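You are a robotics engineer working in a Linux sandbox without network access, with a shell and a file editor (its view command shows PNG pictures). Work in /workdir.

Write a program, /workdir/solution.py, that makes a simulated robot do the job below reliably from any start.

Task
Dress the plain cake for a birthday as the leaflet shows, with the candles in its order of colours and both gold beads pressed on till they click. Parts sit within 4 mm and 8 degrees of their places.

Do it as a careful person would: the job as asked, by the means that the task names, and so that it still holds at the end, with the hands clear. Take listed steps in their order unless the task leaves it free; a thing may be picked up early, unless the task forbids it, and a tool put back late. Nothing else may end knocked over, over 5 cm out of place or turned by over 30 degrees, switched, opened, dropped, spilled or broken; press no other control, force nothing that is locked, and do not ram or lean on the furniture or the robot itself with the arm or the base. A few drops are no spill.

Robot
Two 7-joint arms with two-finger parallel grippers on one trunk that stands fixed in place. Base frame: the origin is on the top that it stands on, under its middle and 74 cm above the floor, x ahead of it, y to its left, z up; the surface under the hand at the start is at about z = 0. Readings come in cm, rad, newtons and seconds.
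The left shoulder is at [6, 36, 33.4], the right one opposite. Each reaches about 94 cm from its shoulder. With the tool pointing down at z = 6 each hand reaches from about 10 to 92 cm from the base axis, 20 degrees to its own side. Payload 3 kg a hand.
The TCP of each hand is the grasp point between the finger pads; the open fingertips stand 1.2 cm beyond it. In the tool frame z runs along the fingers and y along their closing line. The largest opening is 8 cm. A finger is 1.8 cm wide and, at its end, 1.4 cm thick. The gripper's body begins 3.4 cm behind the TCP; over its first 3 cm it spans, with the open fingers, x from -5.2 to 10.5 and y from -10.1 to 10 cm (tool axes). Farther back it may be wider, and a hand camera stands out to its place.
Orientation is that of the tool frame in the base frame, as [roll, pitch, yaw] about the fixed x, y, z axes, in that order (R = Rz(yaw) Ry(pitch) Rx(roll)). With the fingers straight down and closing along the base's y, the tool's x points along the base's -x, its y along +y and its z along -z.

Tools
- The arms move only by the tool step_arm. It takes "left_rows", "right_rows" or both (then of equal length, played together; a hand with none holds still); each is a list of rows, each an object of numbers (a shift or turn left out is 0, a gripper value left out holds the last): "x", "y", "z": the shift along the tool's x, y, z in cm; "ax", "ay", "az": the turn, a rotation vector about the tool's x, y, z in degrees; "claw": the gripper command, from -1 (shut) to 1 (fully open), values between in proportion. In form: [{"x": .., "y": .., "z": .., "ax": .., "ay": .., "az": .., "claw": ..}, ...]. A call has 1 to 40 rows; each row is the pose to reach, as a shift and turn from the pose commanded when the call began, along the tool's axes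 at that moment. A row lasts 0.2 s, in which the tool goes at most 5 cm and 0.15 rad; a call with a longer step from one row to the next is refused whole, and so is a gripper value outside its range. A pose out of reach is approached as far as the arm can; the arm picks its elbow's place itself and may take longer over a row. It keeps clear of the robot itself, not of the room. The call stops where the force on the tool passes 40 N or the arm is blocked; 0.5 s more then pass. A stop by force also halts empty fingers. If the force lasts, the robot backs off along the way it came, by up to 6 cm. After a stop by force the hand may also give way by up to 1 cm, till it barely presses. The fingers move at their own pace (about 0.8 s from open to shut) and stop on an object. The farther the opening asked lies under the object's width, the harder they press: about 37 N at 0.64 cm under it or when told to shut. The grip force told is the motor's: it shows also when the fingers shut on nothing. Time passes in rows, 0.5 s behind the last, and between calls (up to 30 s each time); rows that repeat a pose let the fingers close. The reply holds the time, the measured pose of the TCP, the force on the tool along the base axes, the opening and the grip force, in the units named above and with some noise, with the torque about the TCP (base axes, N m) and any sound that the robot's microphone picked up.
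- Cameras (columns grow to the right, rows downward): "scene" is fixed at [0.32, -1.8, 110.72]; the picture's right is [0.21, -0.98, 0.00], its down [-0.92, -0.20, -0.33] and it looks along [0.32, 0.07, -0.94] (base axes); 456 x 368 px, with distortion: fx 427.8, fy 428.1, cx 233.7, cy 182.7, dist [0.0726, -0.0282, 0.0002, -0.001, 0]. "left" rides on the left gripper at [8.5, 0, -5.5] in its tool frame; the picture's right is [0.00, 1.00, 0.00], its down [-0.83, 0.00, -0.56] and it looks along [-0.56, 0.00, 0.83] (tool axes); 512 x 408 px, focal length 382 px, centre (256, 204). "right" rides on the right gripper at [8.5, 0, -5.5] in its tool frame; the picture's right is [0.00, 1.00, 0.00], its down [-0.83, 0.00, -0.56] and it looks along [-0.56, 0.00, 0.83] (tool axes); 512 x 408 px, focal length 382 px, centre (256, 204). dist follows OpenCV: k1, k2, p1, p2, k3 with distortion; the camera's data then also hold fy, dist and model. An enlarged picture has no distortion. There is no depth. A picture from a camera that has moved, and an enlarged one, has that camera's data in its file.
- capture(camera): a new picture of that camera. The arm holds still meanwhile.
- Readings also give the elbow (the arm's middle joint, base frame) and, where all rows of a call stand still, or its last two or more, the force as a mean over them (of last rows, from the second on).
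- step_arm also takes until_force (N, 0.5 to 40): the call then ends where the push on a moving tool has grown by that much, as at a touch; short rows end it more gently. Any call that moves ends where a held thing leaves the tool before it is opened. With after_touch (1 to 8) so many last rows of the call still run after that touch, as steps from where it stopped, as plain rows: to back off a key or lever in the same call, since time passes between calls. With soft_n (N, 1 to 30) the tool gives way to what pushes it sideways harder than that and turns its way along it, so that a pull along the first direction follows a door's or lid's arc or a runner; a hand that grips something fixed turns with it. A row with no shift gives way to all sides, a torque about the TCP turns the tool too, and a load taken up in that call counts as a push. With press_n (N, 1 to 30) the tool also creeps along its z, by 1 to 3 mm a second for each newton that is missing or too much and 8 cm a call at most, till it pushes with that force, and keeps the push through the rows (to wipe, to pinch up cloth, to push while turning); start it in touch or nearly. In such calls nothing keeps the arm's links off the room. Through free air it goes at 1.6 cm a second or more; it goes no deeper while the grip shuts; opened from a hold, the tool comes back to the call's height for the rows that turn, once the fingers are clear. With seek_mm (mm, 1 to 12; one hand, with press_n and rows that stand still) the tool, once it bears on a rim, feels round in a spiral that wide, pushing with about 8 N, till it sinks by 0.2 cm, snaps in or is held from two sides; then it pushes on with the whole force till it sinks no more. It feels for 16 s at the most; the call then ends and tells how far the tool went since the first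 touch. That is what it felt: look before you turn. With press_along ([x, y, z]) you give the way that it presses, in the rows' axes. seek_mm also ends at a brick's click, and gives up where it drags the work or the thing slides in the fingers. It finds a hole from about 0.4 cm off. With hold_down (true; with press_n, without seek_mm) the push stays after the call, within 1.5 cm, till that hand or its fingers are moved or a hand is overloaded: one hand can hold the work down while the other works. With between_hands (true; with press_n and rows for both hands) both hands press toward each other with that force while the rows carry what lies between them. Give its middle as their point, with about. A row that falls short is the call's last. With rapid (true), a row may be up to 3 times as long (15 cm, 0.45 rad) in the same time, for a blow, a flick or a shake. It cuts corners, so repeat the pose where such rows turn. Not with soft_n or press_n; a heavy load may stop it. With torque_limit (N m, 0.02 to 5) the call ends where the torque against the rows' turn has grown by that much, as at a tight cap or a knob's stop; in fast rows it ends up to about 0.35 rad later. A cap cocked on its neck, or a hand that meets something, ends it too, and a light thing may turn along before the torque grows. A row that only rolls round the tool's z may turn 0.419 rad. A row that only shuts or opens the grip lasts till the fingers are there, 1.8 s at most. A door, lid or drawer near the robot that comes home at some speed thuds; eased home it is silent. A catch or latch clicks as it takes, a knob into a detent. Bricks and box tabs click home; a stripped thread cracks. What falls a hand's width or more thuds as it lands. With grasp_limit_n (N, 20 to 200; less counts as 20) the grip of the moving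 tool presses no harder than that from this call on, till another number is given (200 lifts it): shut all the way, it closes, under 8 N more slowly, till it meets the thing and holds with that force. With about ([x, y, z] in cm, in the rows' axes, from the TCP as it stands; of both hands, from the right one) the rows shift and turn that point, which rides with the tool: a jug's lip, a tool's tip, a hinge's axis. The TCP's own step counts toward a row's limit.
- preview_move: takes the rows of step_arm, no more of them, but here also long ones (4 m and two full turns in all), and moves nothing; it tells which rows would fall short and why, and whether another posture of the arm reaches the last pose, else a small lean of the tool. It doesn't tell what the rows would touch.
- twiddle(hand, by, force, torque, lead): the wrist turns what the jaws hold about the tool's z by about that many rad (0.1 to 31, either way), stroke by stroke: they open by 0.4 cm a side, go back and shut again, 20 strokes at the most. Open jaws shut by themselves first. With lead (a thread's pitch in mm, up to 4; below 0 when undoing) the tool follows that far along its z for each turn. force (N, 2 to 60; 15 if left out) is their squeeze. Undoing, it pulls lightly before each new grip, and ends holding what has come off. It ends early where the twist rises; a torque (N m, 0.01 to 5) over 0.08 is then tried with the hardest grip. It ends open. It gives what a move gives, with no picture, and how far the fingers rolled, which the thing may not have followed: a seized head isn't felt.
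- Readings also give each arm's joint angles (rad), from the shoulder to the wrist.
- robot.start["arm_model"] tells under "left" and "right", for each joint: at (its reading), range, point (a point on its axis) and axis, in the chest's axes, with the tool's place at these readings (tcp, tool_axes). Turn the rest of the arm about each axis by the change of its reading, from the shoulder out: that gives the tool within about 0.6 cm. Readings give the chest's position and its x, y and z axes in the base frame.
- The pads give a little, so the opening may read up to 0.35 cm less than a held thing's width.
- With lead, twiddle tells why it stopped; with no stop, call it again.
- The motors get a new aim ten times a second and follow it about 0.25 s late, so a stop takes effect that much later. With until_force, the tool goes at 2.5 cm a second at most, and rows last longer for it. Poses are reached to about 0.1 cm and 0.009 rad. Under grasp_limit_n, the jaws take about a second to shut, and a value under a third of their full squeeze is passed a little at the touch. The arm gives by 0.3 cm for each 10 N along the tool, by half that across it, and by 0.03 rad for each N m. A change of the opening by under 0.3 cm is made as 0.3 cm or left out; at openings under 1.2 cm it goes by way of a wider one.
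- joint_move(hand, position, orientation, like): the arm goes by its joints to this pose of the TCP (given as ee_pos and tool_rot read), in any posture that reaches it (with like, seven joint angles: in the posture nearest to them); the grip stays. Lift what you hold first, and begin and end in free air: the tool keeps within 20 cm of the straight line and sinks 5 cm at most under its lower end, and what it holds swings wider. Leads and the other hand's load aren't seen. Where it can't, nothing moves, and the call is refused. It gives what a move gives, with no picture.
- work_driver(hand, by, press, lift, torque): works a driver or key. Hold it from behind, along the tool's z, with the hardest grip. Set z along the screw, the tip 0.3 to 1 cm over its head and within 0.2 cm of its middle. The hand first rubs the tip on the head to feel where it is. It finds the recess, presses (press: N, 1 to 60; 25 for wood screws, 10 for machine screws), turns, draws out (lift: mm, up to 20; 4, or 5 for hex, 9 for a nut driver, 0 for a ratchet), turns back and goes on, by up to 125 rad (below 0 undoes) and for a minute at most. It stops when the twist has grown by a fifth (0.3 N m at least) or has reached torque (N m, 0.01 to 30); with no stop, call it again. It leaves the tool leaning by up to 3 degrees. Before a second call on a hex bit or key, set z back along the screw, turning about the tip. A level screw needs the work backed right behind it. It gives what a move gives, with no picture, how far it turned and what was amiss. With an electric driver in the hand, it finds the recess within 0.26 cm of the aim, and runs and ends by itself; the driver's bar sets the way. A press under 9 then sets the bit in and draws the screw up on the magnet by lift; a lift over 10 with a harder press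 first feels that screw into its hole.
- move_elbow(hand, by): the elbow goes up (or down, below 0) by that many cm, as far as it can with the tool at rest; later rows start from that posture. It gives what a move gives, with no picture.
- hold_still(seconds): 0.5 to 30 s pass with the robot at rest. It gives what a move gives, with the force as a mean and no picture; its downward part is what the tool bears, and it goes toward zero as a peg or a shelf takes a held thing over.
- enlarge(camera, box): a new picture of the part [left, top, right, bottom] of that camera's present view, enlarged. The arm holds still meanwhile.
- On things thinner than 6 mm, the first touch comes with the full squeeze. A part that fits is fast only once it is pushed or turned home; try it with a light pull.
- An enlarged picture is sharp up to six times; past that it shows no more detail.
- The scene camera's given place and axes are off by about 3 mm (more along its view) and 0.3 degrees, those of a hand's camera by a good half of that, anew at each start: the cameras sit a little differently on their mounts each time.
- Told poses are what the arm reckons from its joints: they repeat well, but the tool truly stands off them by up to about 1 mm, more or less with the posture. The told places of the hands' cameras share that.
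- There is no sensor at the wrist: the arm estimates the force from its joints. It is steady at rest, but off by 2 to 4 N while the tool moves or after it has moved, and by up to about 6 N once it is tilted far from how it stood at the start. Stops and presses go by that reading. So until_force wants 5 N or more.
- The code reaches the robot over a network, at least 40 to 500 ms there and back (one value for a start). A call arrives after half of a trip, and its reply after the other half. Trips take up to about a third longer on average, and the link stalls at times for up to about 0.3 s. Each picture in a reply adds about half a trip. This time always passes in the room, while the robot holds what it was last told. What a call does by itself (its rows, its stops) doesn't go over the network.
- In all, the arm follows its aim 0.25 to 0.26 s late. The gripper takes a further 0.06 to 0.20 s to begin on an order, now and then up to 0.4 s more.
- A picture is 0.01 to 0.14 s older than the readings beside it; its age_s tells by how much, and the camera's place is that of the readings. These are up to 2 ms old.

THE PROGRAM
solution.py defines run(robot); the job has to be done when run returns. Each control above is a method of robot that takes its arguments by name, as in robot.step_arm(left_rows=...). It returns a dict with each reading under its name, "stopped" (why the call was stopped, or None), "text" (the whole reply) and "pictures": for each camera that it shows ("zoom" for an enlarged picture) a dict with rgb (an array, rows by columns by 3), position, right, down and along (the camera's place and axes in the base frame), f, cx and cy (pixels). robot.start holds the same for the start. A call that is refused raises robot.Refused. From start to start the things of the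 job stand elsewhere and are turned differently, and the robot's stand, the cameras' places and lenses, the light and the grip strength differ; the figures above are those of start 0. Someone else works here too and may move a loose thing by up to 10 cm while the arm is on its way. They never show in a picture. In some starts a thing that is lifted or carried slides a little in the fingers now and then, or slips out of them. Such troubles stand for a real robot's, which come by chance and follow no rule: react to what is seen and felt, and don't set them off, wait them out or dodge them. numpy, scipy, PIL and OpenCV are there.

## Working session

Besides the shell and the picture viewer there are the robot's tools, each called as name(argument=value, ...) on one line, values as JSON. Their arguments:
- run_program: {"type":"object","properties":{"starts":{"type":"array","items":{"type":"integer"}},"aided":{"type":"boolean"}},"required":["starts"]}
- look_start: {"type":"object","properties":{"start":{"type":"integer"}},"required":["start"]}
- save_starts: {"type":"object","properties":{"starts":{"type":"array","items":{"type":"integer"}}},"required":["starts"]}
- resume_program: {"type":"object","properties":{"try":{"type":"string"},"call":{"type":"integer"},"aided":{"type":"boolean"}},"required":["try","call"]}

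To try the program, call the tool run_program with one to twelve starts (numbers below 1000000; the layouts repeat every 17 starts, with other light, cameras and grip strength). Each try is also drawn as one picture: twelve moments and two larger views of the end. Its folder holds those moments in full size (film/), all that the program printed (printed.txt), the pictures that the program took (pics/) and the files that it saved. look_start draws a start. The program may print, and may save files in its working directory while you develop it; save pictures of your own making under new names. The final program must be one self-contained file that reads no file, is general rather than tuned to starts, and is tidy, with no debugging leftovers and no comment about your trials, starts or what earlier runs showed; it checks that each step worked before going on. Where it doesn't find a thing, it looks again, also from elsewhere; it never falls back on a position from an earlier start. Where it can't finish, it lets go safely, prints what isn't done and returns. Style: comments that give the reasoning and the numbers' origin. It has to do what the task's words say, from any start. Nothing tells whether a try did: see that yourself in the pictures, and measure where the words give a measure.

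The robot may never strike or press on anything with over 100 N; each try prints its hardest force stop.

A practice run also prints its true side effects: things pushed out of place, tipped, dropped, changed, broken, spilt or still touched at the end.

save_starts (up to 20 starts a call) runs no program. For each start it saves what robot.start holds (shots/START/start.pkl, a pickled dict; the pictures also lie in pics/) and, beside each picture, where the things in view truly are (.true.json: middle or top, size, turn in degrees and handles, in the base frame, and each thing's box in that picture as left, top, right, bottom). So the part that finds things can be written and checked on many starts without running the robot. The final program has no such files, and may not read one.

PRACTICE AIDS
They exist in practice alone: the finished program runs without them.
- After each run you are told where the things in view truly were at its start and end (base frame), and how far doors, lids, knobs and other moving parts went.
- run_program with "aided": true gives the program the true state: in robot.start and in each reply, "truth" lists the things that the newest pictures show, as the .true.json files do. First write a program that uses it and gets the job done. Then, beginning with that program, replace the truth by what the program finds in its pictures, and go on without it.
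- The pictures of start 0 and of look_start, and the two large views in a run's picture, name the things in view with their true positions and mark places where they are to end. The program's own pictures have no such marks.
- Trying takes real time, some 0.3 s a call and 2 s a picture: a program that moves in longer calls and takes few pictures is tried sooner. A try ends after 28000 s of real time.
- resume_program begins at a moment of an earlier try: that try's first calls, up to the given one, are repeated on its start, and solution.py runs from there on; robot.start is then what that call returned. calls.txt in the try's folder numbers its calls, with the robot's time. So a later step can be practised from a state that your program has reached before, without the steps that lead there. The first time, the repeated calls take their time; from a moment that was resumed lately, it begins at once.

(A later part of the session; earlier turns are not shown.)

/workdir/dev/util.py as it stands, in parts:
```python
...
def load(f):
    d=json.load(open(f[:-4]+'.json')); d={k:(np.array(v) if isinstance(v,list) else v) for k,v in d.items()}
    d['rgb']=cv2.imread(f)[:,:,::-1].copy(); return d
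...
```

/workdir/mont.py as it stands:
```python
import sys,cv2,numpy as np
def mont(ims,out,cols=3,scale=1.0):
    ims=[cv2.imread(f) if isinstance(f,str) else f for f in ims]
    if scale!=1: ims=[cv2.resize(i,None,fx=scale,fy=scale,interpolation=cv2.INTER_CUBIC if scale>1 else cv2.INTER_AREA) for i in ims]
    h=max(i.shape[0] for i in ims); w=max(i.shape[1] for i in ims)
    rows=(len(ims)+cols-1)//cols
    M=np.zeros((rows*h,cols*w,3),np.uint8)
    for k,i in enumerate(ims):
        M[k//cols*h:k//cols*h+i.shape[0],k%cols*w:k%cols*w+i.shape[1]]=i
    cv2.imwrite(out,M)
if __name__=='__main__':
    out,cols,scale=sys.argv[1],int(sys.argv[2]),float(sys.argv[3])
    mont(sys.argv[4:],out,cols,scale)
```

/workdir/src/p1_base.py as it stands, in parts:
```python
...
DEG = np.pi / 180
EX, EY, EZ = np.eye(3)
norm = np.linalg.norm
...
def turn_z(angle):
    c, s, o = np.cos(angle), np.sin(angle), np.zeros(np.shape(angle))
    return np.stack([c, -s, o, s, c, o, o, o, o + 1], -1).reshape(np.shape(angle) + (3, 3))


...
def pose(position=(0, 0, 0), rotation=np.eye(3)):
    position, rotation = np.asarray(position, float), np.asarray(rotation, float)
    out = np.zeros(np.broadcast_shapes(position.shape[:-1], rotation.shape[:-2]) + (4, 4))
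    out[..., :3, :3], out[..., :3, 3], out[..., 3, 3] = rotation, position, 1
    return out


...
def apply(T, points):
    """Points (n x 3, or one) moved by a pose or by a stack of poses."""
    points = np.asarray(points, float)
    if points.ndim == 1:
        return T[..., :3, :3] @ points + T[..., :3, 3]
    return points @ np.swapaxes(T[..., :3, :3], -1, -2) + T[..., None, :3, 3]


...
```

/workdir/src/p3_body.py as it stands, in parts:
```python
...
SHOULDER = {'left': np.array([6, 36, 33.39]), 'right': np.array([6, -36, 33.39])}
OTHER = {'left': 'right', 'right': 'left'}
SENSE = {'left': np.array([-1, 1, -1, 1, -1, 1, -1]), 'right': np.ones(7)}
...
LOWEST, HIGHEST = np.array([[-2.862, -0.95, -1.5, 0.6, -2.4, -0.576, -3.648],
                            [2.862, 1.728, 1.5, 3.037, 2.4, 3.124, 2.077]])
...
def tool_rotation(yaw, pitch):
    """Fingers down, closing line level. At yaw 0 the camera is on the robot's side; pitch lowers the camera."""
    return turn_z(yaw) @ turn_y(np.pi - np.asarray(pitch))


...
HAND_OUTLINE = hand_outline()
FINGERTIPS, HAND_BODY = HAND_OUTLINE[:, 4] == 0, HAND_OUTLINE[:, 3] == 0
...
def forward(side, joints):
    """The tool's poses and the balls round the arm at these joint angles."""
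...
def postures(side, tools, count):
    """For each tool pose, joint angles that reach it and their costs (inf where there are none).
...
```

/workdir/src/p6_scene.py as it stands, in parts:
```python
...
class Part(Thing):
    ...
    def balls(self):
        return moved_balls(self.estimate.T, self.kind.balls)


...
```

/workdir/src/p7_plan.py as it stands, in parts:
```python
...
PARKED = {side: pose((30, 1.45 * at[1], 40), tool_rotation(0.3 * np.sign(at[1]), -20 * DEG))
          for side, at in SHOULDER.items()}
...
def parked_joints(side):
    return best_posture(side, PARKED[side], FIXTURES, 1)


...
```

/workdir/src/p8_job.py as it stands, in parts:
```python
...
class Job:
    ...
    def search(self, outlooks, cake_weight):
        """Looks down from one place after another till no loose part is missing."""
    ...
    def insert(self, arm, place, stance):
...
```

```bash
cd /workdir; cat > v/c3.py <<'E'
import sys; sys.path.insert(0,'/workdir/dev')
from lib import *
import pickle,glob,re
np.set_printoptions(precision=1,suppress=True,linewidth=200)
rows=[]
for f in sorted(glob.glob('/workdir/runs/03[026]*/rec.pkl')):
    rec=pickle.load(open(f,'rb')); run=f.split('/')[-2]
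    for i,(name,k,r) in enumerate(rec):
        if isinstance(r,str) or 'left_ee_pos' not in r or name not in('step_arm','joint_move'): continue
        side=k.get('hand') or ('left' if 'left_rows' in k else 'right')
        line=[l for l in r['text'].split('\n') if 'out of reach' in l]
        why=re.search(r'\(row \d+: ([^;]*)',line[0]).group(1)[19:] if line else ''
        rows.append((run,i,name,side,why,np.array(r[side+'_joint angles']),np.array(r[OTHER[side]+'_joint angles'])))
pickle.dump(rows,open('/workdir/data/poses.pkl','wb'))
out=[]
for run,i,name,side,why,q,qo in rows:
    o=OTHER[side]; tool,balls=forward(side,q)
    if norm(tool[:3,3]-SHOULDER[o])>50: continue
    ax=turn_z(qo[0]*SENSE[o][0])@EY; seg=SHOULDER[o]+np.outer(np.linspace(-6,6,7),ax)
    db=(norm(balls[:,None,:3]-seg,axis=2).min(1)-balls[:,3]); pts=apply(tool,HAND_OUTLINE[HAND_BODY,:3]); dh=norm(pts[:,None]-seg,axis=2).min()
    out.append((min(db.min(),dh),run,i,name,side,why,db[6:],round(dh,1),round(qo[0],2)))
out.sort(key=lambda e:e[0]); last=None
for e in out:
    if (e[0]<11.5 or e[5]=='the other arm') and (not last or (e[1],e[5])!=(last[1],last[5]) or e[0]-last[0]>.4): print('%.1f'%e[0],*e[1:]); last=e
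E
python3 v/c3.py
```

```text
7.0 030_start4 780 joint_move left  [21.6 21.  15.3 12.3] 7.0 -0.46
7.2 030_start3 309 joint_move right  [12.7 18.7 12.3 10.2] 7.2 -0.46
7.3 032_start4 1074 joint_move left  [16.1 14.6  7.3  8.2] 7.7 -0.46
7.3 030_start4 269 joint_move left  [19.2 15.1 12.9  9.7] 7.3 -0.45
7.5 032_start4 1049 step_arm left the other arm [16.7 14.1  7.5  9.8] 10.1 -0.46
7.5 032_start4 1051 step_arm left  [16.7 14.1  7.5  9.8] 10.1 -0.46
7.5 032_start4 1053 step_arm left the other arm [16.7 14.1  7.5  9.8] 10.1 -0.46
7.5 032_start4 1054 step_arm left  [16.7 14.1  7.5  9.8] 10.1 -0.46
7.5 032_start4 1056 step_arm left the other arm [16.7 14.1  7.5  9.8] 10.1 -0.46
7.6 032_start9 341 step_arm right the other arm [10.2 15.4  7.6 11.9] 11.8 -0.46
7.6 030_start4 796 joint_move left  [19.5 17.2 11.1 10.3] 7.6 -0.46
7.6 032_start4 983 step_arm left the robot's body [16.  15.8  7.6 10.5] 11.6 -0.46
7.7 036_start11 466 step_arm right  [ 7.7 17.5 14.8 16.5] 15.9 -0.47
7.7 030_start4 322 joint_move left  [21.1 17.6 14.  11.3] 7.7 -0.45
7.7 032_start4 1072 step_arm left the robot's body [16.2 15.9  7.7 10.6] 11.6 -0.46
7.7 030_start2 154 step_arm left  [17.6  7.7 14.8 16.7] 12.8 -0.48
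7.7 032_start4 435 step_arm right the other arm [19.6 22.7 14.8 13.1] 7.7 -0.45
7.7 036_start11 459 step_arm right  [ 7.7 17.6 14.9 16.6] 16.0 -0.47
7.8 032_start10 194 joint_move left  [19.3 21.6 12.9 12.9] 7.8 -0.45
7.8 030_start2 145 joint_move left  [17.8  7.8 15.3 16.9] 12.9 -0.48
7.8 032_start4 1176 step_arm left  [15.3 16.9  8.8  7.8] 8.8 -0.46
7.9 030_start6 639 joint_move left  [24.1 18.5 17.9 15.2] 7.9 -0.46
7.9 030_start4 288 joint_move left  [22.6 20.5 15.8 12.9] 7.9 -0.45
8.0 032_start4 1143 joint_move left  [16.8 15.2  8.5  8. ] 8.8 -0.46
8.0 030_start4 802 joint_move left  [18.8 18.2 12.2  9.5] 8.0 -0.46
8.0 030_start6 597 joint_move left  [24.2 18.5 18.  15.2] 8.0 -0.46
8.0 036_start11 461 step_arm right  [ 8.  17.5 14.2 16.9] 16.8 -0.47
8.0 030_start2 147 step_arm left  [18.   8.  15.5 17.1] 13.0 -0.48
8.0 030_start6 578 joint_move left  [24.2 18.5 18.  15.2] 8.0 -0.46
8.0 032_start2 376 step_arm right the other arm [18.3 23.7 16.8 14.5] 8.0 -0.46
8.0 032_start4 1149 joint_move left  [16.9 15.2  8.5  8. ] 8.9 -0.46
8.1 032_start9 339 joint_move right  [10.1 15.9  8.1 11.9] 11.0 -0.46
8.1 036_start11 465 step_arm right  [ 8.1 17.5 14.3 16.9] 16.8 -0.47
8.1 032_start4 1101 joint_move left  [16.9 15.3  8.6  8.1] 9.0 -0.46
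8.1 032_start14 399 step_arm left  [17.6  8.1 14.1 16.6] 13.0 -0.46
8.2 032_start4 960 joint_move left  [16.8 15.4  8.5  8.2] 9.0 -0.46
8.2 032_start11 804 joint_move right  [20.5 21.8 13.4 13.2] 8.2 -0.45
8.2 032_start2 374 joint_move right  [17.5 23.1 15.7 13.9] 8.2 -0.46
8.2 032_start14 393 joint_move left  [17.7  8.2 14.2 16.6] 13.0 -0.46
8.2 030_start6 605 joint_move left  [16.9 14.9  8.2 12.5] 14.0 -0.46
8.2 032_start4 368 joint_move left  [17.9 11.6 12.9 10. ] 8.2 -0.46
8.3 030_start6 557 joint_move left  [17.3 13.7  8.3 11.5] 12.7 -0.46
8.3 030_start4 806 joint_move left  [22.8 20.7 17.5 13.4] 8.3 -0.46
8.3 036_start4 322 joint_move right  [17.8 21.6 13.1 12.5] 8.3 -0.46
8.3 032_start4 1067 joint_move left  [17.7 14.7  9.5  8.3] 9.4 -0.46
8.4 030_start6 173 step_arm left  [17.4 15.1  8.4 11.6] 11.9 -0.45
8.4 032_start16 225 step_arm left the other arm [22.5 18.2 14.4 13.1] 8.4 -0.46
8.4 030_start4 306 joint_move left  [14.4 18.  10.4  8.4] 9.1 -0.45
8.4 032_start4 334 joint_move left  [18.1 11.8 12.9 10.1] 8.4 -0.46
8.4 030_start7 392 joint_move right  [ 8.4 16.4 12.2 16.3] 17.7 -0.48
8.5 032_start13 166 joint_move left  [24.3 19.7 17.2 14.8] 8.5 -0.46
8.5 032_start14 166 joint_move left  [19.6 13.8 12.4 10.8] 8.5 -0.46
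8.5 030_start5 477 joint_move left  [23.9 17.4 18.3 15.6] 8.5 -0.46
8.5 032_start4 905 joint_move left  [26.  20.  21.9 18.2] 8.5 -0.46
8.5 032_start13 162 joint_move left  [24.4 19.7 17.3 14.9] 8.5 -0.46
8.5 030_start8 388 joint_move right  [12.4 18.2 19.3 15.8] 8.5 -0.48
8.5 032_start2 369 step_arm right the other arm [20.7 26.2 20.9 17.5] 8.5 -0.46
8.5 032_start9 393 joint_move right  [10.1 16.6  8.5 10. ] 10.1 -0.46
8.6 036_start4 1461 joint_move left  [17.  16.8  8.6 10. ] 10.3 -0.46
8.6 030_start7 394 step_arm right  [ 8.6 16.6 12.5 16.5] 17.9 -0.48
8.6 036_start4 1516 joint_move left  [22.1 18.6 15.2 12.3] 8.6 -0.46
8.6 032_start16 223 joint_move left  [21.4 17.3 12.6 12.7] 8.6 -0.46
8.6 030_start7 401 step_arm right  [ 8.6 16.7 12.5 16.6] 18.0 -0.48
8.6 032_start4 987 joint_move left  [21.2 19.4 13.4 11.8] 8.6 -0.46
8.6 030_start3 355 joint_move right  [ 8.6 18.4 17.3 17.5] 15.5 -0.46
8.6 032_start9 395 step_arm right  [10.2 16.6  8.6 10.1] 10.2 -0.46
8.6 030_start6 640 joint_move left  [21.1 14.6 13.1 13.5] 8.6 -0.46
8.6 032_start4 426 joint_move right  [20.  26.  21.6 18. ] 8.6 -0.45
8.6 036_start4 326 joint_move right  [15.9 22.  15.5 13.3] 8.6 -0.46
8.7 032_start4 271 joint_move left  [17.2 10.6 11.7  9.4] 8.7 -0.46
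8.7 030_start4 792 joint_move left  [17.4 18.  10.2  9.1] 8.7 -0.46
8.7 032_start4 1075 joint_move left  [24.6 22.9 18.3 14.9] 8.7 -0.46
8.7 030_start4 350 joint_move right  [16.4 17.4  8.7 11.9] 12.3 -0.46
8.7 032_start4 413 joint_move left  [17.2 10.6 11.8  9.4] 8.7 -0.45
8.7 032_start9 403 step_arm right  [10.4 16.8  8.7 10.1] 10.3 -0.46
8.7 032_start4 966 joint_move left  [21.9 20.2 16.1 12.4] 8.7 -0.46
8.7 032_start2 370 joint_move right  [17.1 22.3 13.8 13.7] 8.7 -0.46
8.7 030_start1 404 joint_move right  [ 9.7 16.3  8.7 12. ] 13.1 -0.46
8.7 030_start6 598 joint_move left  [21.3 14.8 13.1 13.6] 8.7 -0.46
8.8 032_start4 1187 joint_move left  [22.1 19.7 16.2 12.5] 8.8 -0.46
8.8 030_start6 621 joint_move left  [21.3 14.8 13.2 13.6] 8.8 -0.46
8.8 030_start4 414 joint_move right  [16.5 17.6  8.8 11.4] 12.2 -0.45
8.8 030_start6 550 joint_move left  [21.3 14.8 13.2 13.7] 8.8 -0.46
8.8 032_start4 933 step_arm left the other arm [18.4 16.8 11.3  8.8] 8.8 -0.46
8.8 036_start9 181 step_arm left the other arm [14.7 16.9  8.8 13.7] 14.1 -0.46
8.8 032_start4 1047 joint_move left  [17.8 13.5  8.8 10.2] 10.6 -0.46
8.8 030_start4 828 joint_move left  [17.9 19.5 12.6  9.8] 8.8 -0.46
8.8 030_start6 602 joint_move left  [17.7 14.7  8.8 12.5] 13.6 -0.46
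8.8 036_start11 352 step_arm right  [14.5 20.2 11.6 13.1] 8.8 -0.46
8.8 032_start4 961 joint_move left  [17.4 16.9  8.8 10.8] 11.6 -0.46
8.8 030_start4 451 joint_move right  [17.3 17.1  8.8 10.8] 11.4 -0.46
8.9 036_start4 1502 joint_move left  [23.7 18.4 18.  14.8] 8.9 -0.46
8.9 032_start4 980 joint_move left  [17.5 16.9  8.9 10.8] 11.6 -0.46
8.9 036_start11 426 joint_move left  [25.1 19.3 20.  16.6] 8.9 -0.46
8.9 032_start4 984 step_arm left  [17.5 16.9  8.9 10.8] 11.6 -0.46
8.9 036_start11 343 joint_move right  [14.7 20.3 11.6 13.1] 8.9 -0.46
8.9 030_start4 314 joint_move left  [15.4 18.5 10.7  8.9] 9.3 -0.45
8.9 030_start6 579 joint_move left  [21.4 14.9 13.3 13.8] 8.9 -0.46
8.9 032_start4 1070 step_arm left  [17.5 17.   8.9 10.8] 11.6 -0.46
8.9 032_start9 184 step_arm left the other arm [14.7 17.1  8.9 13.8] 14.2 -0.46
8.9 032_start4 1096 joint_move left  [17.6 16.9  8.9 10.9] 11.7 -0.46
8.9 030_start6 164 joint_move left  [18.  15.5  8.9 11.9] 12.0 -0.45
9.0 032_start4 1174 joint_move left  [22.7 17.  16.4 13.7] 9.0 -0.46
9.0 036_start11 345 step_arm right  [14.8 20.3 11.6 13.2] 9.0 -0.46
9.0 032_start4 1073 step_arm left  [17.6 17.   9.  10.9] 11.7 -0.46
9.0 030_start3 353 joint_move right  [ 9.  18.8 17.3 17.4] 15.6 -0.46
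9.0 030_start2 149 step_arm left  [18.5  9.  15.7 18.4] 15.1 -0.48
9.0 030_start6 554 joint_move left  [18.1 13.9  9.  11.7] 12.3 -0.46
9.0 032_start2 367 joint_move right  [22.4 27.6 22.7 19. ] 9.0 -0.46
9.1 032_start4 436 joint_move right  [13.8 21.3 14.2 14.2] 9.1 -0.45
9.1 030_start4 227 joint_move left  [18.5 18.1 11.3  9.4] 9.1 -0.46
9.1 030_start2 515 joint_move left  [22.6 16.6 15.1 13.9] 9.1 -0.44
9.1 032_start10 370 joint_move right  [17.4 24.3 19.3 16.5] 9.1 -0.46
9.1 030_start8 387 joint_move right  [ 9.4 17.3 16.2 13.8] 9.1 -0.48
9.1 032_start13 163 joint_move left  [22.5 18.8 13.5 14.2] 9.1 -0.46
9.1 036_start10 409 joint_move right  [15.3 22.6 16.7 14.9] 9.1 -0.46
9.1 032_start4 1008 joint_move left  [23.2 20.6 17.3 13.5] 9.1 -0.46
9.2 030_start4 352 joint_move right  [15.8 18.   9.2  9.8] 9.9 -0.46
9.2 036_start4 1480 joint_move left  [21.1 17.4 14.1 11.4] 9.2 -0.46
9.2 030_start4 319 joint_move left  [17.6 17.1  9.2  9.9] 10.5 -0.45
9.2 036_start4 272 joint_move left  [18.6 13.  12.1  9.7] 9.2 -0.46
9.2 032_start10 456 joint_move right  [17.5 24.4 19.4 16.7] 9.2 -0.46
9.2 030_start2 153 step_arm left  [18.7  9.2 15.8 18.4] 15.3 -0.48
9.3 036_start14 131 joint_move right  [19.8 24.3 16.5 14.9] 9.3 -0.46
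9.3 030_start4 137 step_arm left  [19.   9.3 15.  16.4] 12.6 -0.47
9.3 036_start10 492 joint_move right  [15.4 22.8 16.9 15.1] 9.3 -0.45
9.3 032_start14 369 step_arm left the other arm [15.9 15.7  9.3 15. ] 17.6 -0.46
9.3 032_start14 368 step_arm left  [15.8 15.7  9.3 15. ] 17.6 -0.46
9.3 030_start1 343 joint_move left  [21.4 14.5 14.7 13.3] 9.3 -0.46
9.4 030_start5 478 joint_move left  [20.8 13.1 13.6 14. ] 9.4 -0.46
9.4 032_start4 420 joint_move left  [17.4 10.6 11.6  9.6] 9.4 -0.45
9.4 030_start4 284 joint_move left  [20.6 17.8 13.7 10.8] 9.4 -0.45
9.4 032_start4 1009 joint_move left  [22.4 19.2 14.7 12.7] 9.4 -0.46
9.4 036_start10 496 joint_move right  [15.5 22.9 17.  15.2] 9.4 -0.45
9.4 032_start14 363 step_arm left  [16.3 15.9  9.4 14.9] 17.4 -0.46
9.4 032_start4 897 step_arm left the robot's body [17.3  9.4 10.4 12.8] 13.0 -0.46
9.4 032_start10 462 step_arm right  [11.7 17.1  9.4 13.8] 15.0 -0.46
9.4 032_start11 241 joint_move left  [21.7 22.4 14.  14.5] 9.4 -0.46
9.4 036_start11 347 step_arm right  [14.5 20.1 11.4 13.3] 9.4 -0.46
9.4 036_start4 1568 joint_move left  [18.5 13.4 11.6  9.4] 9.8 -0.46
9.4 036_start2 417 joint_move left  [20.3 22.9 14.  14.4] 9.4 -0.46
9.4 032_start4 298 step_arm left the robot's body [17.2  9.4 10.2 12.6] 12.7 -0.46
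9.4 030_start4 348 joint_move right  [17.4 18.   9.4 12.5] 13.3 -0.46
9.4 032_start14 388 step_arm left the other arm [16.4 17.1  9.4 14.4] 15.8 -0.46
9.4 032_start14 389 step_arm left  [16.4 17.1  9.4 14.4] 15.8 -0.46
9.4 032_start4 357 step_arm left the robot's body [18.6  9.4 13.3 14.7] 14.7 -0.46
9.5 036_start10 369 joint_move right  [18.3 24.9 19.3 16.7] 9.5 -0.46
9.5 032_start10 460 joint_move right  [11.8 17.1  9.5 13.9] 15.0 -0.46
9.5 036_start11 212 joint_move left  [21.7 22.5 14.  14.6] 9.5 -0.46
9.5 032_start14 385 step_arm left the other arm [16.4 17.1  9.5 14.4] 15.9 -0.46
9.5 030_start4 808 joint_move left  [20.6 17.9 13.7 10.8] 9.5 -0.46
9.5 030_start6 933 step_arm left  [18.3  9.5 13.1 16. ] 13.1 -0.46
9.5 032_start4 925 step_arm left the robot's body [17.1  9.5 10.  12.1] 12.2 -0.46
9.5 030_start4 252 joint_move left  [20.7 17.9 13.8 10.9] 9.5 -0.45
9.5 030_start6 931 joint_move left  [18.3  9.5 13.2 16. ] 13.1 -0.46
9.5 030_start4 266 joint_move left  [20.8 18.  13.9 11. ] 9.5 -0.45
9.5 036_start4 286 joint_move left  [20.8 17.5 14.  11. ] 9.5 -0.46
9.5 030_start4 230 joint_move left  [20.8 18.  13.9 11. ] 9.5 -0.46
9.5 032_start10 331 joint_move right  [18.4 25.  19.5 16.8] 9.5 -0.46
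9.5 032_start4 922 joint_move left  [17.2  9.5 10.1 12.1] 12.2 -0.46
9.5 032_start11 447 joint_move right  [14.4 20.1 11.4 13.5] 9.5 -0.46
9.5 032_start4 926 step_arm left  [17.2  9.5 10.1 12.1] 12.2 -0.46
9.5 030_start4 772 joint_move left  [20.7 17.9 13.8 10.9] 9.5 -0.46
9.5 036_start11 351 step_arm right  [14.5 20.  11.3 13.4] 9.5 -0.46
9.5 030_start4 236 joint_move left  [20.8 18.  13.9 11. ] 9.5 -0.46
9.5 036_start10 499 joint_move right  [ 9.5 18.5 13.  14.8] 15.5 -0.45
9.5 032_start11 455 step_arm right  [14.5 20.1 11.4 13.6] 9.5 -0.46
9.6 030_start1 355 joint_move left  [21.5 14.5 14.8 13.4] 9.6 -0.46
9.6 032_start4 213 joint_move left  [17.7 19.1 11.8  9.6] 9.7 -0.46
9.6 030_start5 492 joint_move left  [21.7 16.3 13.6 12.8] 9.6 -0.46
9.6 030_start4 786 joint_move left  [20.8 18.  13.9 11. ] 9.6 -0.46
9.6 032_start10 457 joint_move right  [14.1 21.5 14.2 14.4] 9.6 -0.46
9.6 030_start4 300 joint_move left  [20.8 18.  13.9 11. ] 9.6 -0.45
9.6 032_start14 366 step_arm left  [15.8 15.8  9.6 15.4] 18.2 -0.46
9.6 030_start4 819 joint_move left  [20.8 18.  13.9 11. ] 9.6 -0.46
9.6 032_start10 469 step_arm right  [11.9 17.3  9.6 13.9] 15.0 -0.46
9.6 036_start10 508 step_arm right  [ 9.6 18.6 12.9 14.8] 15.5 -0.45
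9.6 030_start4 776 joint_move left  [20.8 18.  13.9 11. ] 9.6 -0.46
9.6 032_start11 444 joint_move right  [21.1 23.3 14.7 14.5] 9.6 -0.46
9.6 030_start5 301 joint_move left  [23.1 17.2 15.4 14.3] 9.6 -0.46
9.6 030_start4 221 joint_move left  [20.7 18.1 13.8 11. ] 9.6 -0.46
9.6 030_start5 309 joint_move left  [23.1 17.3 15.3 14.4] 9.6 -0.46
9.6 036_start10 501 step_arm right  [ 9.6 18.6 13.1 14.9] 15.6 -0.45
9.7 036_start4 280 joint_move left  [25.2 21.  19.8 16. ] 9.7 -0.46
9.7 032_start4 250 joint_move left  [17.4 10.4 11.6  9.7] 9.7 -0.46
9.7 030_start4 130 step_arm left  [19.5  9.7 15.6 16.8] 12.8 -0.47
9.7 030_start1 327 joint_move left  [21.1 13.6 15.1 13.5] 9.7 -0.46
9.7 030_start8 168 joint_move left  [22.  17.3 13.1 14. ] 9.7 -0.46
9.7 032_start10 371 joint_move right  [14.1 21.6 14.3 14.5] 9.7 -0.46
9.7 030_start4 128 joint_move left  [19.5  9.7 15.7 16.8] 12.8 -0.47
9.7 030_start6 560 joint_move left  [18.9 15.4  9.7 11.9] 11.4 -0.46
9.7 032_start14 215 joint_move left  [22.8 15.5 18.5 15.8] 9.7 -0.46
9.7 032_start4 136 step_arm left  [19.4  9.7 15.3 16.6] 12.6 -0.47
9.7 030_start3 505 joint_move right  [ 9.7 19.7 17.7 18.2] 17.8 -0.46
9.7 036_start11 340 joint_move right  [21.2 23.3 14.7 14.6] 9.7 -0.46
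9.7 036_start10 493 joint_move right  [14.2 21.7 14.3 14.6] 9.7 -0.45
9.7 032_start16 506 step_arm right  [ 9.7 15.9 11.4 16.5] 18.0 -0.46
9.7 030_start3 351 joint_move right  [ 9.7 19.6 17.2 17.2] 12.1 -0.46
9.8 032_start4 308 joint_move left  [17.6 10.8 11.7  9.8] 9.8 -0.46
9.8 036_start15 291 joint_move right  [16.7 22.6 14.3 14.5] 9.8 -0.46
9.8 032_start13 205 joint_move left  [18.8 15.5  9.8 12.7] 9.9 -0.46
9.8 036_start10 410 joint_move right  [14.2 21.7 14.4 14.6] 9.8 -0.46
9.8 030_start1 413 step_arm right  [10.1 17.2  9.8 12.6] 13.6 -0.46
9.8 032_start4 339 step_arm left the robot's body [18.9  9.8 13.4 14.8] 14.9 -0.46
9.8 036_start14 589 joint_move left  [22.9 15.6 18.7 16. ] 9.8 -0.46
9.8 036_start11 339 joint_move right  [22.4 27.4 21.2 18. ] 9.8 -0.46
9.8 036_start14 128 joint_move right  [21.  22.4 13.8 14.1] 9.8 -0.46
9.8 036_start4 1614 joint_move left  [21.1 19.7 14.5 11.5] 9.8 -0.46
9.8 032_start4 949 step_arm left  [17.8  9.8 12.3 11.3] 12.0 -0.46
9.8 032_start15 395 joint_move right  [16.7 22.6 14.3 14.5] 9.8 -0.46
9.8 036_start14 127 joint_move right  [21.5 26.2 19.1 16.6] 9.8 -0.46
9.8 032_start4 238 step_arm left  [18.3 12.4 10.8  9.8] 10.9 -0.46
9.8 030_start8 376 step_arm right  [ 9.8 19.5 15.7 16. ] 13.5 -0.48
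9.8 032_start4 441 step_arm right  [16.  19.7 10.6 12.9] 9.8 -0.45
9.8 036_start4 1566 step_arm left the robot's body [18.4  9.8 12.5 12.7] 12.7 -0.46
< truncated lines 216-369 >
....46
10.6 032_start4 341 joint_move left  [19.2 14.4 10.6 11. ] 11.4 -0.46
10.6 032_start9 337 joint_move right  [11.1 18.3 10.7 12.6] 10.6 -0.46
10.6 036_start4 1577 joint_move left  [18.9 10.6 13.8 12.6] 12.5 -0.46
10.6 032_start2 309 step_arm right  [10.6 20.3 17.1 17.1] 14.8 -0.46
10.6 032_start4 377 step_arm left  [19.5 10.6 13.8 14.6] 14.4 -0.46
10.6 032_start2 307 step_arm right  [10.6 20.4 17.1 17.2] 14.9 -0.46
10.6 030_start6 344 joint_move right  [16.6 22.2 13.5 14.6] 10.6 -0.46
10.6 036_start9 408 joint_move right  [10.6 19.7 14.1 15.9] 16.7 -0.47
10.6 036_start14 169 joint_move right  [12.5 21.  15.3 15. ] 10.6 -0.46
10.6 030_start4 412 joint_move right  [18.9 19.  10.6 12.3] 11.7 -0.45
10.6 030_start6 1031 step_arm left  [18.8 15.9 10.6 15.4] 16.9 -0.45
10.6 036_start4 311 step_arm left  [18.9 10.6 14.1 12.8] 12.5 -0.46
10.6 032_start11 499 step_arm right  [10.6 19.8 14.3 16.1] 16.9 -0.46
10.6 030_start5 178 joint_move left  [22.6 15.7 14.7 15.1] 10.6 -0.45
10.7 030_start4 466 joint_move right  [10.7 19.9 16.  15.3] 11.7 -0.47
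10.7 036_start4 168 joint_move left  [23.1 16.9 14.7 15.3] 10.7 -0.46
10.7 030_start6 1024 step_arm left  [18.4 15.7 10.7 15.8] 17.7 -0.45
10.7 032_start4 565 step_arm right  [10.7 19.9 14.8 16.9] 17.6 -0.47
10.7 032_start15 407 step_arm right  [10.7 19.5 13.7 15.9] 12.5 -0.46
10.7 036_start11 378 joint_move right  [13.8 21.8 15.1 15.2] 10.7 -0.46
10.7 030_start1 408 step_arm right  [11.3 17.9 10.7 14.5] 15.8 -0.46
10.7 036_start2 321 step_arm right  [10.7 20.4 16.9 17.1] 15.0 -0.46
10.7 036_start10 434 step_arm right  [10.7 19.9 14.7 16.5] 17.0 -0.47
10.7 036_start4 1582 step_arm left  [19.  10.7 13.9 12.7] 12.6 -0.46
10.7 030_start6 448 step_arm left  [18.9 12.9 10.7 13.8] 14.8 -0.45
10.7 032_start4 912 step_arm left the robot's body [18.6 10.7 11.8 12.1] 12.9 -0.46
10.7 030_start3 503 joint_move right  [10.7 20.6 17.3 17.8] 17.2 -0.46
10.7 030_start5 181 joint_move left  [18.3 10.7 11.3 14.2] 11.6 -0.45
10.7 032_start4 378 joint_move left  [19.3 14.5 10.7 11. ] 11.3 -0.46
10.7 036_start2 312 joint_move right  [10.7 20.4 17.  17.1] 14.9 -0.46
10.7 036_start4 1493 step_arm left  [18.9 10.7 13.8 12.6] 12.7 -0.46
10.7 030_start3 298 joint_move right  [13.2 19.2 10.7 12.8] 11.1 -0.46
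10.7 036_start9 410 step_arm right  [10.7 19.8 14.2 16. ] 16.8 -0.47
10.7 030_start4 136 step_arm left  [20.2 10.7 16.  18.2] 15.0 -0.47
10.7 030_start5 183 step_arm left  [18.3 10.7 11.3 14.2] 11.6 -0.45
10.7 036_start4 281 joint_move left  [19.  10.7 13.8 12.6] 12.6 -0.46
10.7 030_start6 1026 step_arm left  [18.5 15.8 10.7 15.8] 17.7 -0.45
10.8 036_start4 1473 step_arm left  [18.9 10.8 13.7 12.5] 12.7 -0.46
10.8 032_start4 359 joint_move left  [19.4 14.2 10.8 11.5] 11.9 -0.46
10.8 030_start2 414 step_arm right  [10.8 20.7 17.4 18.4] 17.8 -0.46
10.8 032_start14 310 joint_move right  [10.8 20.3 19.  18.4] 15.1 -0.46
10.8 030_start3 488 joint_move right  [13.8 20.6 17.6 14.3] 10.8 -0.46
10.8 036_start10 427 step_arm right  [10.8 20.  14.7 16.4] 16.9 -0.47
10.8 036_start4 1526 step_arm left  [18.9 10.8 13.5 12.4] 12.6 -0.46
10.8 032_start14 319 step_arm right  [10.8 20.3 19.  18.4] 15.2 -0.46
10.8 030_start3 300 step_arm right  [13.2 19.2 10.8 12.8] 11.1 -0.46
10.8 036_start4 1478 step_arm left  [19.  10.8 13.8 12.7] 12.8 -0.46
10.8 036_start10 498 joint_move right  [11.  19.3 12.8 14. ] 10.8 -0.45
10.8 030_start4 250 joint_move left  [22.4 15.5 18.5 15.3] 10.8 -0.46
10.8 032_start14 398 step_arm left  [19.6 10.8 15.6 19.1] 16.5 -0.46
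10.8 036_start4 1524 step_arm left  [19.  10.8 13.6 12.5] 12.7 -0.46
10.8 036_start11 463 step_arm right  [10.8 19.2 15.8 19.7] 20.3 -0.47
10.8 030_start4 132 step_arm left  [20.4 10.8 16.2 18.3] 15.0 -0.47
10.8 036_start4 1628 step_arm left  [19.  10.8 13.7 12.6] 12.7 -0.46
10.8 032_start11 487 joint_move right  [13.9 22.  15.3 15.3] 10.8 -0.46
10.8 032_start14 395 step_arm left  [19.7 10.8 15.7 19.1] 16.5 -0.46
10.8 030_start4 239 joint_move left  [23.4 20.6 15.1 14.2] 10.8 -0.46
10.8 036_start10 425 joint_move right  [10.8 20.  14.8 16.5] 17.0 -0.47
10.8 036_start4 1529 step_arm left  [19.  10.8 13.6 12.5] 12.7 -0.46
10.8 032_start13 202 joint_move left  [21.5 13.6 14.5 15.1] 10.8 -0.46
10.8 036_start4 1626 step_arm left  [19.  10.8 13.7 12.6] 12.7 -0.46
10.9 032_start9 363 step_arm right  [10.9 19.6 13.5 15.4] 16.2 -0.47
10.9 030_start1 223 step_arm left  [19.3 10.9 12.9 14.7] 11.9 -0.44
10.9 036_start9 168 joint_move left  [14.9 19.1 10.9 15.3] 14.6 -0.46
10.9 030_start8 378 step_arm right  [10.9 20.6 16.5 17.7] 15.4 -0.48
10.9 036_start4 268 step_arm left  [19.  10.9 13.7 12.5] 12.5 -0.46
10.9 032_start14 312 step_arm right  [10.9 20.4 19.1 18.5] 15.2 -0.46
10.9 030_start8 305 joint_move right  [15.8 23.8 20.1 17.7] 10.9 -0.46
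10.9 032_start10 464 step_arm right  [13.5 18.1 10.9 16. ] 17.6 -0.46
10.9 030_start4 449 joint_move right  [19.4 18.6 10.9 11.7] 11.0 -0.46
10.9 036_start4 271 step_arm left  [19.1 10.9 13.9 12.7] 12.6 -0.46
10.9 032_start9 171 joint_move left  [14.9 19.1 10.9 15.3] 14.6 -0.46
10.9 030_start6 171 step_arm left  [19.3 17.4 10.9 15.2] 16.1 -0.45
10.9 036_start4 266 joint_move left  [19.1 10.9 13.8 12.6] 12.6 -0.46
10.9 032_start4 348 joint_move left  [20.1 18.8 12.3 10.9] 11.9 -0.46
10.9 030_start3 307 step_arm right  [13.4 19.4 10.9 13. ] 11.2 -0.46
10.9 030_start8 382 step_arm right  [10.9 20.7 16.6 17.8] 15.4 -0.48
10.9 032_start9 180 step_arm left  [14.8 19.1 10.9 15.3] 14.6 -0.46
10.9 036_start4 1613 step_arm left  [19.  10.9 13.5 12.4] 12.6 -0.46
10.9 030_start6 455 step_arm left  [19.2 13.1 10.9 13.9] 14.9 -0.45
10.9 032_start9 388 joint_move right  [19.8 26.6 21.9 18.9] 10.9 -0.46
10.9 036_start4 1542 step_arm left  [19.1 10.9 13.9 12.6] 12.6 -0.46
10.9 032_start9 331 joint_move right  [19.8 26.6 21.9 18.9] 10.9 -0.46
10.9 036_start4 1544 step_arm left  [19.1 10.9 13.9 12.6] 12.5 -0.46
10.9 030_start1 412 step_arm right  [11.4 18.2 10.9 14.7] 15.9 -0.46
10.9 036_start9 177 step_arm left  [14.9 19.2 10.9 15.3] 14.7 -0.46
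10.9 030_start4 453 joint_move right  [19.4 21.  13.7 11.4] 10.9 -0.46
10.9 030_start6 1028 step_arm left  [18.5 15.8 10.9 16.2] 18.2 -0.45
10.9 036_start4 1547 step_arm left  [19.1 10.9 13.9 12.6] 12.6 -0.46
10.9 036_start9 170 step_arm left  [15.  19.2 10.9 15.3] 14.6 -0.46
11.0 030_start4 608 step_arm left  [19.  19.5 11.  12.8] 12.7 -0.45
11.0 030_start5 317 joint_move right  [23.2 24.4 15.9 16. ] 11.0 -0.46
11.0 036_start4 1567 step_arm left  [18.8 11.  12.9 12. ] 12.1 -0.46
11.0 030_start3 529 step_arm right  [11.  21.  18.2 19.2] 18.9 -0.46
11.0 036_start4 1598 step_arm left  [19.1 11.  13.8 12.6] 12.5 -0.46
11.0 036_start14 185 joint_move right  [11.  20.1 15.6 15.1] 12.8 -0.46
11.0 030_start6 170 step_arm left  [19.4 17.3 11.  15.3] 16.1 -0.45
11.0 032_start9 270 joint_move right  [20.1 26.8 22.2 19.1] 11.0 -0.46
11.0 030_start2 410 step_arm right  [11.  20.9 17.7 18.7] 18.1 -0.46
11.0 032_start9 335 joint_move right  [19.8 26.6 22.  19. ] 11.0 -0.46
11.0 030_start8 309 joint_move right  [16.  24.  20.3 18. ] 11.0 -0.46
11.0 036_start4 1550 joint_move left  [26.1 21.1 20.3 17. ] 11.0 -0.46
11.0 032_start10 468 step_arm right  [13.7 18.3 11.  16.1] 17.7 -0.46
11.0 036_start4 136 step_arm left  [20.8 11.  17.3 19.1] 15.7 -0.47
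11.0 036_start14 132 joint_move right  [16.6 24.2 18.3 16.7] 11.0 -0.46
11.0 036_start7 293 joint_move right  [14.2 22.4 15.6 16.1] 11.0 -0.45
11.0 030_start4 346 joint_move right  [19.4 19.3 11.  13.3] 13.9 -0.46
11.0 032_start9 354 joint_move right  [11.  19.8 13.7 15.5] 16.3 -0.47
11.1 032_start11 457 joint_move right  [16.4 22.  13.3 14.9] 11.1 -0.46
11.1 032_start4 135 step_arm left  [20.6 11.1 16.2 18.3] 15.0 -0.47
11.1 032_start10 295 joint_move right  [20.4 23.9 15.2 14.9] 11.1 -0.46
11.1 036_start9 246 joint_move left  [20.3 11.1 15.3 15.6] 11.5 -0.46
11.1 030_start6 1032 step_arm left  [20.1 16.3 11.1 14.3] 15.0 -0.45
11.1 036_start4 1635 joint_move left  [26.2 21.1 20.4 17.1] 11.1 -0.46
11.1 030_start4 598 joint_move left  [19.1 19.7 11.1 12.9] 12.8 -0.45
11.1 036_start4 273 joint_move left  [19.5 18.9 11.1 11.7] 12.1 -0.46
11.1 036_start14 556 step_arm left  [19.3 12.1 11.5 13.4] 11.1 -0.46
11.1 036_start10 333 joint_move right  [20.5 23.9 15.2 15. ] 11.1 -0.46
11.1 032_start4 1033 joint_move left  [26.2 21.1 20.4 17.1] 11.1 -0.46
11.1 030_start4 264 joint_move left  [25.2 21.4 17.3 15.7] 11.1 -0.45
11.1 032_start4 721 step_arm left  [19.9 18.  11.1 14.8] 16.0 -0.46
11.1 030_start1 211 joint_move left  [20.8 11.1 17.6 17.5] 16.3 -0.44
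11.1 032_start16 827 joint_move left  [24.8 23.2 16.4 16. ] 11.1 -0.45
11.1 032_start4 1150 joint_move left  [21.7 18.  13.  12.8] 11.1 -0.46
11.1 036_start14 547 joint_move left  [19.5 12.3 11.7 13.6] 11.1 -0.46
11.1 032_start16 130 joint_move left  [19.4 11.1 12.9 15.6] 13.5 -0.47
11.1 036_start16 128 joint_move left  [19.3 11.1 12.8 15.5] 13.5 -0.46
11.2 036_start2 316 step_arm right  [11.2 21.1 17.7 18.7] 17.9 -0.46
11.2 032_start14 272 joint_move right  [21.5 26.5 18.9 17.1] 11.2 -0.46
11.2 036_start14 549 step_arm left  [19.5 12.3 11.8 13.6] 11.2 -0.46
11.2 036_start4 1511 step_arm left  [19.2 11.2 13.8 12.5] 12.4 -0.46
11.2 036_start9 620 step_arm right  [11.2 21.1 18.7 20.2] 16.1 -0.47
11.2 032_start13 207 joint_move left  [15.6 20.7 11.9 14.6] 11.2 -0.46
11.2 030_start8 306 joint_move right  [12.1 21.1 15.4 16. ] 11.2 -0.46
11.2 036_start4 1296 step_arm left  [19.9 17.7 11.2 14.9] 16.2 -0.46
11.2 032_start4 131 step_arm left  [20.7 11.2 16.2 18.3] 15.0 -0.47
11.2 032_start11 459 joint_move right  [18.3 23.9 25.1 21.3] 11.2 -0.46
11.2 030_start3 525 step_arm right  [11.2 21.2 18.4 19.4] 19.1 -0.46
11.2 030_start6 628 joint_move left  [20.1 15.  11.3 14.1] 11.2 -0.46
11.2 032_start2 323 joint_move right  [11.2 21.1 17.7 19.2] 19.3 -0.47
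11.2 030_start7 399 step_arm right  [11.2 17.8 13.8 18.8] 20.8 -0.48
11.2 036_start4 1301 step_arm left  [20.2 17.9 11.2 14.5] 15.6 -0.46
11.2 032_start10 395 step_arm right  [11.2 20.1 14.1 15.9] 15.7 -0.47
11.2 032_start4 352 joint_move left  [19.3 11.2 13.3 12.7] 12.8 -0.46
11.2 032_start10 386 joint_move right  [11.2 20.2 14.4 16.1] 15.7 -0.47
11.2 032_start9 399 step_arm right  [12.9 17.4 11.2 16.8] 18.9 -0.46
11.2 030_start2 412 step_arm right  [11.2 21.2 17.9 19.3] 19.4 -0.46
11.2 036_start4 140 step_arm left  [21.1 11.2 17.4 19.2] 15.9 -0.47
11.3 032_start13 216 step_arm left  [15.7 20.8 11.9 14.7] 11.3 -0.46
11.3 032_start2 448 joint_move right  [11.3 20.2 16.7 20. ] 20.9 -0.46
11.3 030_start4 610 joint_move left  [20.  18.9 11.3 12.9] 12.9 -0.45
11.3 036_start4 1294 step_arm left  [20.  17.9 11.3 15. ] 16.3 -0.46
11.3 036_start9 625 step_arm right  [11.3 21.3 18.9 19.8] 15.5 -0.47
11.3 032_start4 726 step_arm left  [20.2 18.2 11.3 14.4] 15.5 -0.46
11.3 030_start1 468 joint_move left  [20.2 18.1 11.3 14.2] 11.6 -0.46
11.3 036_start4 1293 step_arm left  [20.2 17.9 11.3 14.6] 15.7 -0.46
11.3 036_start14 144 joint_move right  [16.8 24.5 18.6 17. ] 11.3 -0.46
11.3 032_start13 209 step_arm left  [15.7 20.8 12.  14.7] 11.3 -0.46
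11.3 032_start9 742 step_arm right  [11.3 21.3 18.7 19.6] 14.8 -0.48
11.3 032_start4 1062 joint_move left  [26.7 21.1 25.9 21.7] 11.3 -0.46
11.3 036_start14 182 step_arm right  [11.3 21.1 20.  20.2] 18.4 -0.46
11.3 030_start4 597 joint_move left  [20.  19.1 11.3 12.9] 13.0 -0.45
11.3 032_start10 388 step_arm right  [11.3 20.2 14.4 16.1] 15.8 -0.47
11.3 036_start4 212 step_arm left  [19.9 11.3 14.1 16.8] 16.8 -0.46
11.3 030_start2 413 step_arm right  [11.3 21.2 18.  19.4] 19.5 -0.46
11.3 036_start15 297 step_arm right  [11.3 20.1 15.  17.9] 14.6 -0.45
11.3 036_start16 137 step_arm left  [19.4 11.3 12.9 15.5] 13.2 -0.46
11.3 030_start7 398 step_arm right  [11.3 17.8 13.9 18.9] 20.9 -0.48
11.3 036_start4 339 joint_move right  [22.3 27.7 21.8 18.6] 11.3 -0.46
11.3 030_start6 422 step_arm right  [11.3 20.7 16.8 19.5] 19.8 -0.46
11.3 036_start9 618 step_arm right  [11.3 21.3 19.  20. ] 15.7 -0.47
11.3 036_start15 301 step_arm right  [11.3 20.2 15.2 18.1] 14.8 -0.45
11.3 032_start4 769 step_arm right  [11.3 21.3 19.1 20.1] 15.0 -0.46
11.3 030_start6 512 step_arm left  [19.7 11.3 14.  17.3] 14.3 -0.46
11.3 036_start4 208 step_arm left  [19.8 11.3 13.9 16.8] 16.8 -0.46
11.3 032_start4 396 joint_move left  [26.3 26.9 24.5 19.4] 11.3 -0.46
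11.3 032_start11 774 step_arm right  [11.3 21.3 18.7 19.6] 14.8 -0.45
11.4 032_start9 741 step_arm right  [11.4 21.3 18.6 20.1] 15.5 -0.48
11.4 030_start4 281 joint_move left  [18.3 11.5 20.5 18.2] 11.4 -0.45
11.4 036_start4 1298 step_arm left  [20.  17.9 11.4 15.3] 16.7 -0.46
11.4 030_start6 509 step_arm left  [19.9 11.4 14.3 17.5] 14.4 -0.46
11.4 036_start10 345 step_arm right  [11.4 19.4 12.5 13.9] 11.4 -0.46
11.4 036_start9 624 step_arm right  [11.4 21.3 18.9 20.4] 16.3 -0.47
11.4 032_start4 443 step_arm right  [16.7 20.3 11.4 14.7] 12.6 -0.45
11.4 036_start4 1489 joint_move left  [19.3 11.4 14.2 12.6] 12.7 -0.46
11.4 036_start11 611 step_arm right  [11.4 21.4 18.9 19.8] 15.2 -0.46
11.4 030_start2 572 joint_move right  [11.4 20.4 16.9 20.2] 20.8 -0.46
11.4 032_start4 720 step_arm left  [20.3 18.2 11.4 14.6] 15.6 -0.46
11.4 030_start6 586 joint_move left  [20.8 17.3 11.7 14.5] 11.4 -0.46
11.4 032_start4 723 step_arm left  [20.  18.2 11.4 15.3] 16.6 -0.46
11.4 030_start2 362 joint_move right  [24.5 22.7 15.8 16.1] 11.4 -0.46
11.4 030_start3 398 joint_move right  [11.4 21.  17.3 17.1] 16.2 -0.46
11.4 030_start2 450 step_arm right  [11.4 21.2 17.6 19.3] 19.1 -0.46
11.4 032_start14 314 step_arm right  [11.4 21.3 19.8 20. ] 17.8 -0.46
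11.4 032_start2 331 step_arm right  [11.4 21.3 17.8 19.4] 19.5 -0.47
11.4 032_start16 266 joint_move left  [20.5 11.4 15.2 15.4] 15.1 -0.45
11.4 030_start3 484 joint_move right  [11.4 21.  17.3 17.2] 16.2 -0.46
11.4 032_start4 1026 joint_move left  [21.  20.2 13.7 11.8] 11.4 -0.46
11.4 030_start6 413 joint_move right  [11.4 20.8 16.9 19.6] 19.9 -0.46
11.4 036_start14 178 step_arm right  [11.4 21.3 20.1 20.4] 18.5 -0.46
11.4 036_start16 255 joint_move left  [20.5 11.4 15.2 15.4] 15.1 -0.46
11.4 036_start4 1471 joint_move left  [19.3 11.4 14.  12.6] 12.8 -0.46
11.4 030_start4 228 joint_move left  [28.7 24.2 24.  19.9] 11.4 -0.45
11.5 036_start11 610 step_arm right  [11.5 21.4 18.7 20.3] 15.8 -0.46
11.5 032_start4 447 step_arm right  [16.9 20.4 11.5 14.7] 12.6 -0.45
11.5 032_start9 733 joint_move right  [11.5 21.5 19.  19.9] 15.1 -0.48
11.5 036_start10 336 joint_move right  [11.5 19.6 12.8 14.2] 11.7 -0.46
11.5 032_start16 287 joint_move left  [20.5 11.5 15.3 15.5] 15.1 -0.46
11.5 036_start4 1522 joint_move left  [19.4 11.5 14.2 12.6] 12.8 -0.46
11.5 032_start15 406 step_arm right  [11.5 20.  14.4 17.5] 14.8 -0.46
11.5 036_start4 1299 step_arm left  [20.  18.  11.5 15.7] 17.2 -0.46
11.5 036_start11 389 step_arm right  [11.5 20.3 15.  17.8] 18.7 -0.46
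11.5 032_start14 318 step_arm right  [11.5 21.3 19.9 20. ] 17.8 -0.46
11.5 030_start3 347 joint_move right  [11.5 21.1 17.3 17.2] 16.1 -0.46
```

```bash
cd /workdir; cat > v/c4.py <<'E'
import sys; sys.path.insert(0,'/workdir/dev')
import lib
from lib import *
np.set_printoptions(precision=2,suppress=True,linewidth=200)
rec=pickle.load(open('/workdir/runs/036_start4/rec.pkl','rb')); print({k:[np.round(j['range'],2).tolist() for j in v['joints']] if 'joints' in v else list(v) for k,v in rec[0][2]['arm_model'].items()}['right'])
print('parked',parked_joints('right'),parked_joints('left'))
q,c=postures('right',PARKED['right'],40); print(np.column_stack([q,c])[np.isfinite(c)])
lib.LOWEST[[1,2,4]]=-1.76,-2.86,-2.86; lib.HIGHEST[[2,4]]=2.86,2.86
for p,y,at in ((34,-115,(10.6,-24.7,1.7)),(34,-138,(9.2,-23.5,1.6)),(34,-87,(12.4,-25,1.9)),(26,-137,(9,-22.7,1.6))):
    T=pose(at,tool_rotation(y*DEG,p*DEG)); q,c=postures('right',T,60); k=np.isfinite(c)
    print(p,y,k.sum()); print(np.column_stack([q,c])[k][np.argsort(c[k])[:4]])
E
python3 v/c4.py
```

```text
['at', 'range', 'point', 'axis', 'slides', 'tcp', 'tool_axes']
parked [-0.45 -0.62 -0.07  2.44 -0.11  1.67 -0.19] [-0.45 -0.62 -0.07  2.44 -0.11  1.67 -0.19]
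[[-1.43 -0.85  0.68  2.43  0.27  1.72 -0.71  1.24]
 [-1.21 -0.74  0.52  2.44  0.16  1.68 -0.57  0.81]
 [-0.94 -0.66  0.32  2.44  0.06  1.66 -0.42  0.62]
 [-0.63 -0.63  0.08  2.44 -0.05  1.66 -0.27  0.52]
 [-0.31 -0.63 -0.18  2.44 -0.15  1.68 -0.12  0.52]
 [-0.01 -0.69 -0.41  2.43 -0.26  1.71  0.02  0.59]
 [ 0.25 -0.78 -0.6   2.42 -0.35  1.77  0.17  0.81]]
34 -115 0
[]
34 -138 0
[]
34 -87 0
[]
26 -137 14
[[ 0.48  0.69  0.73  2.7   2.48 -0.42  1.11  1.68]
 [ 1.21  0.58 -0.28  2.69 -2.51 -0.41 -0.45  1.69]
 [ 0.52  0.67  0.67  2.68  2.56 -0.4   1.01  1.7 ]
 [ 1.15  0.58 -0.2   2.68 -2.6  -0.4  -0.35  1.72]]
```

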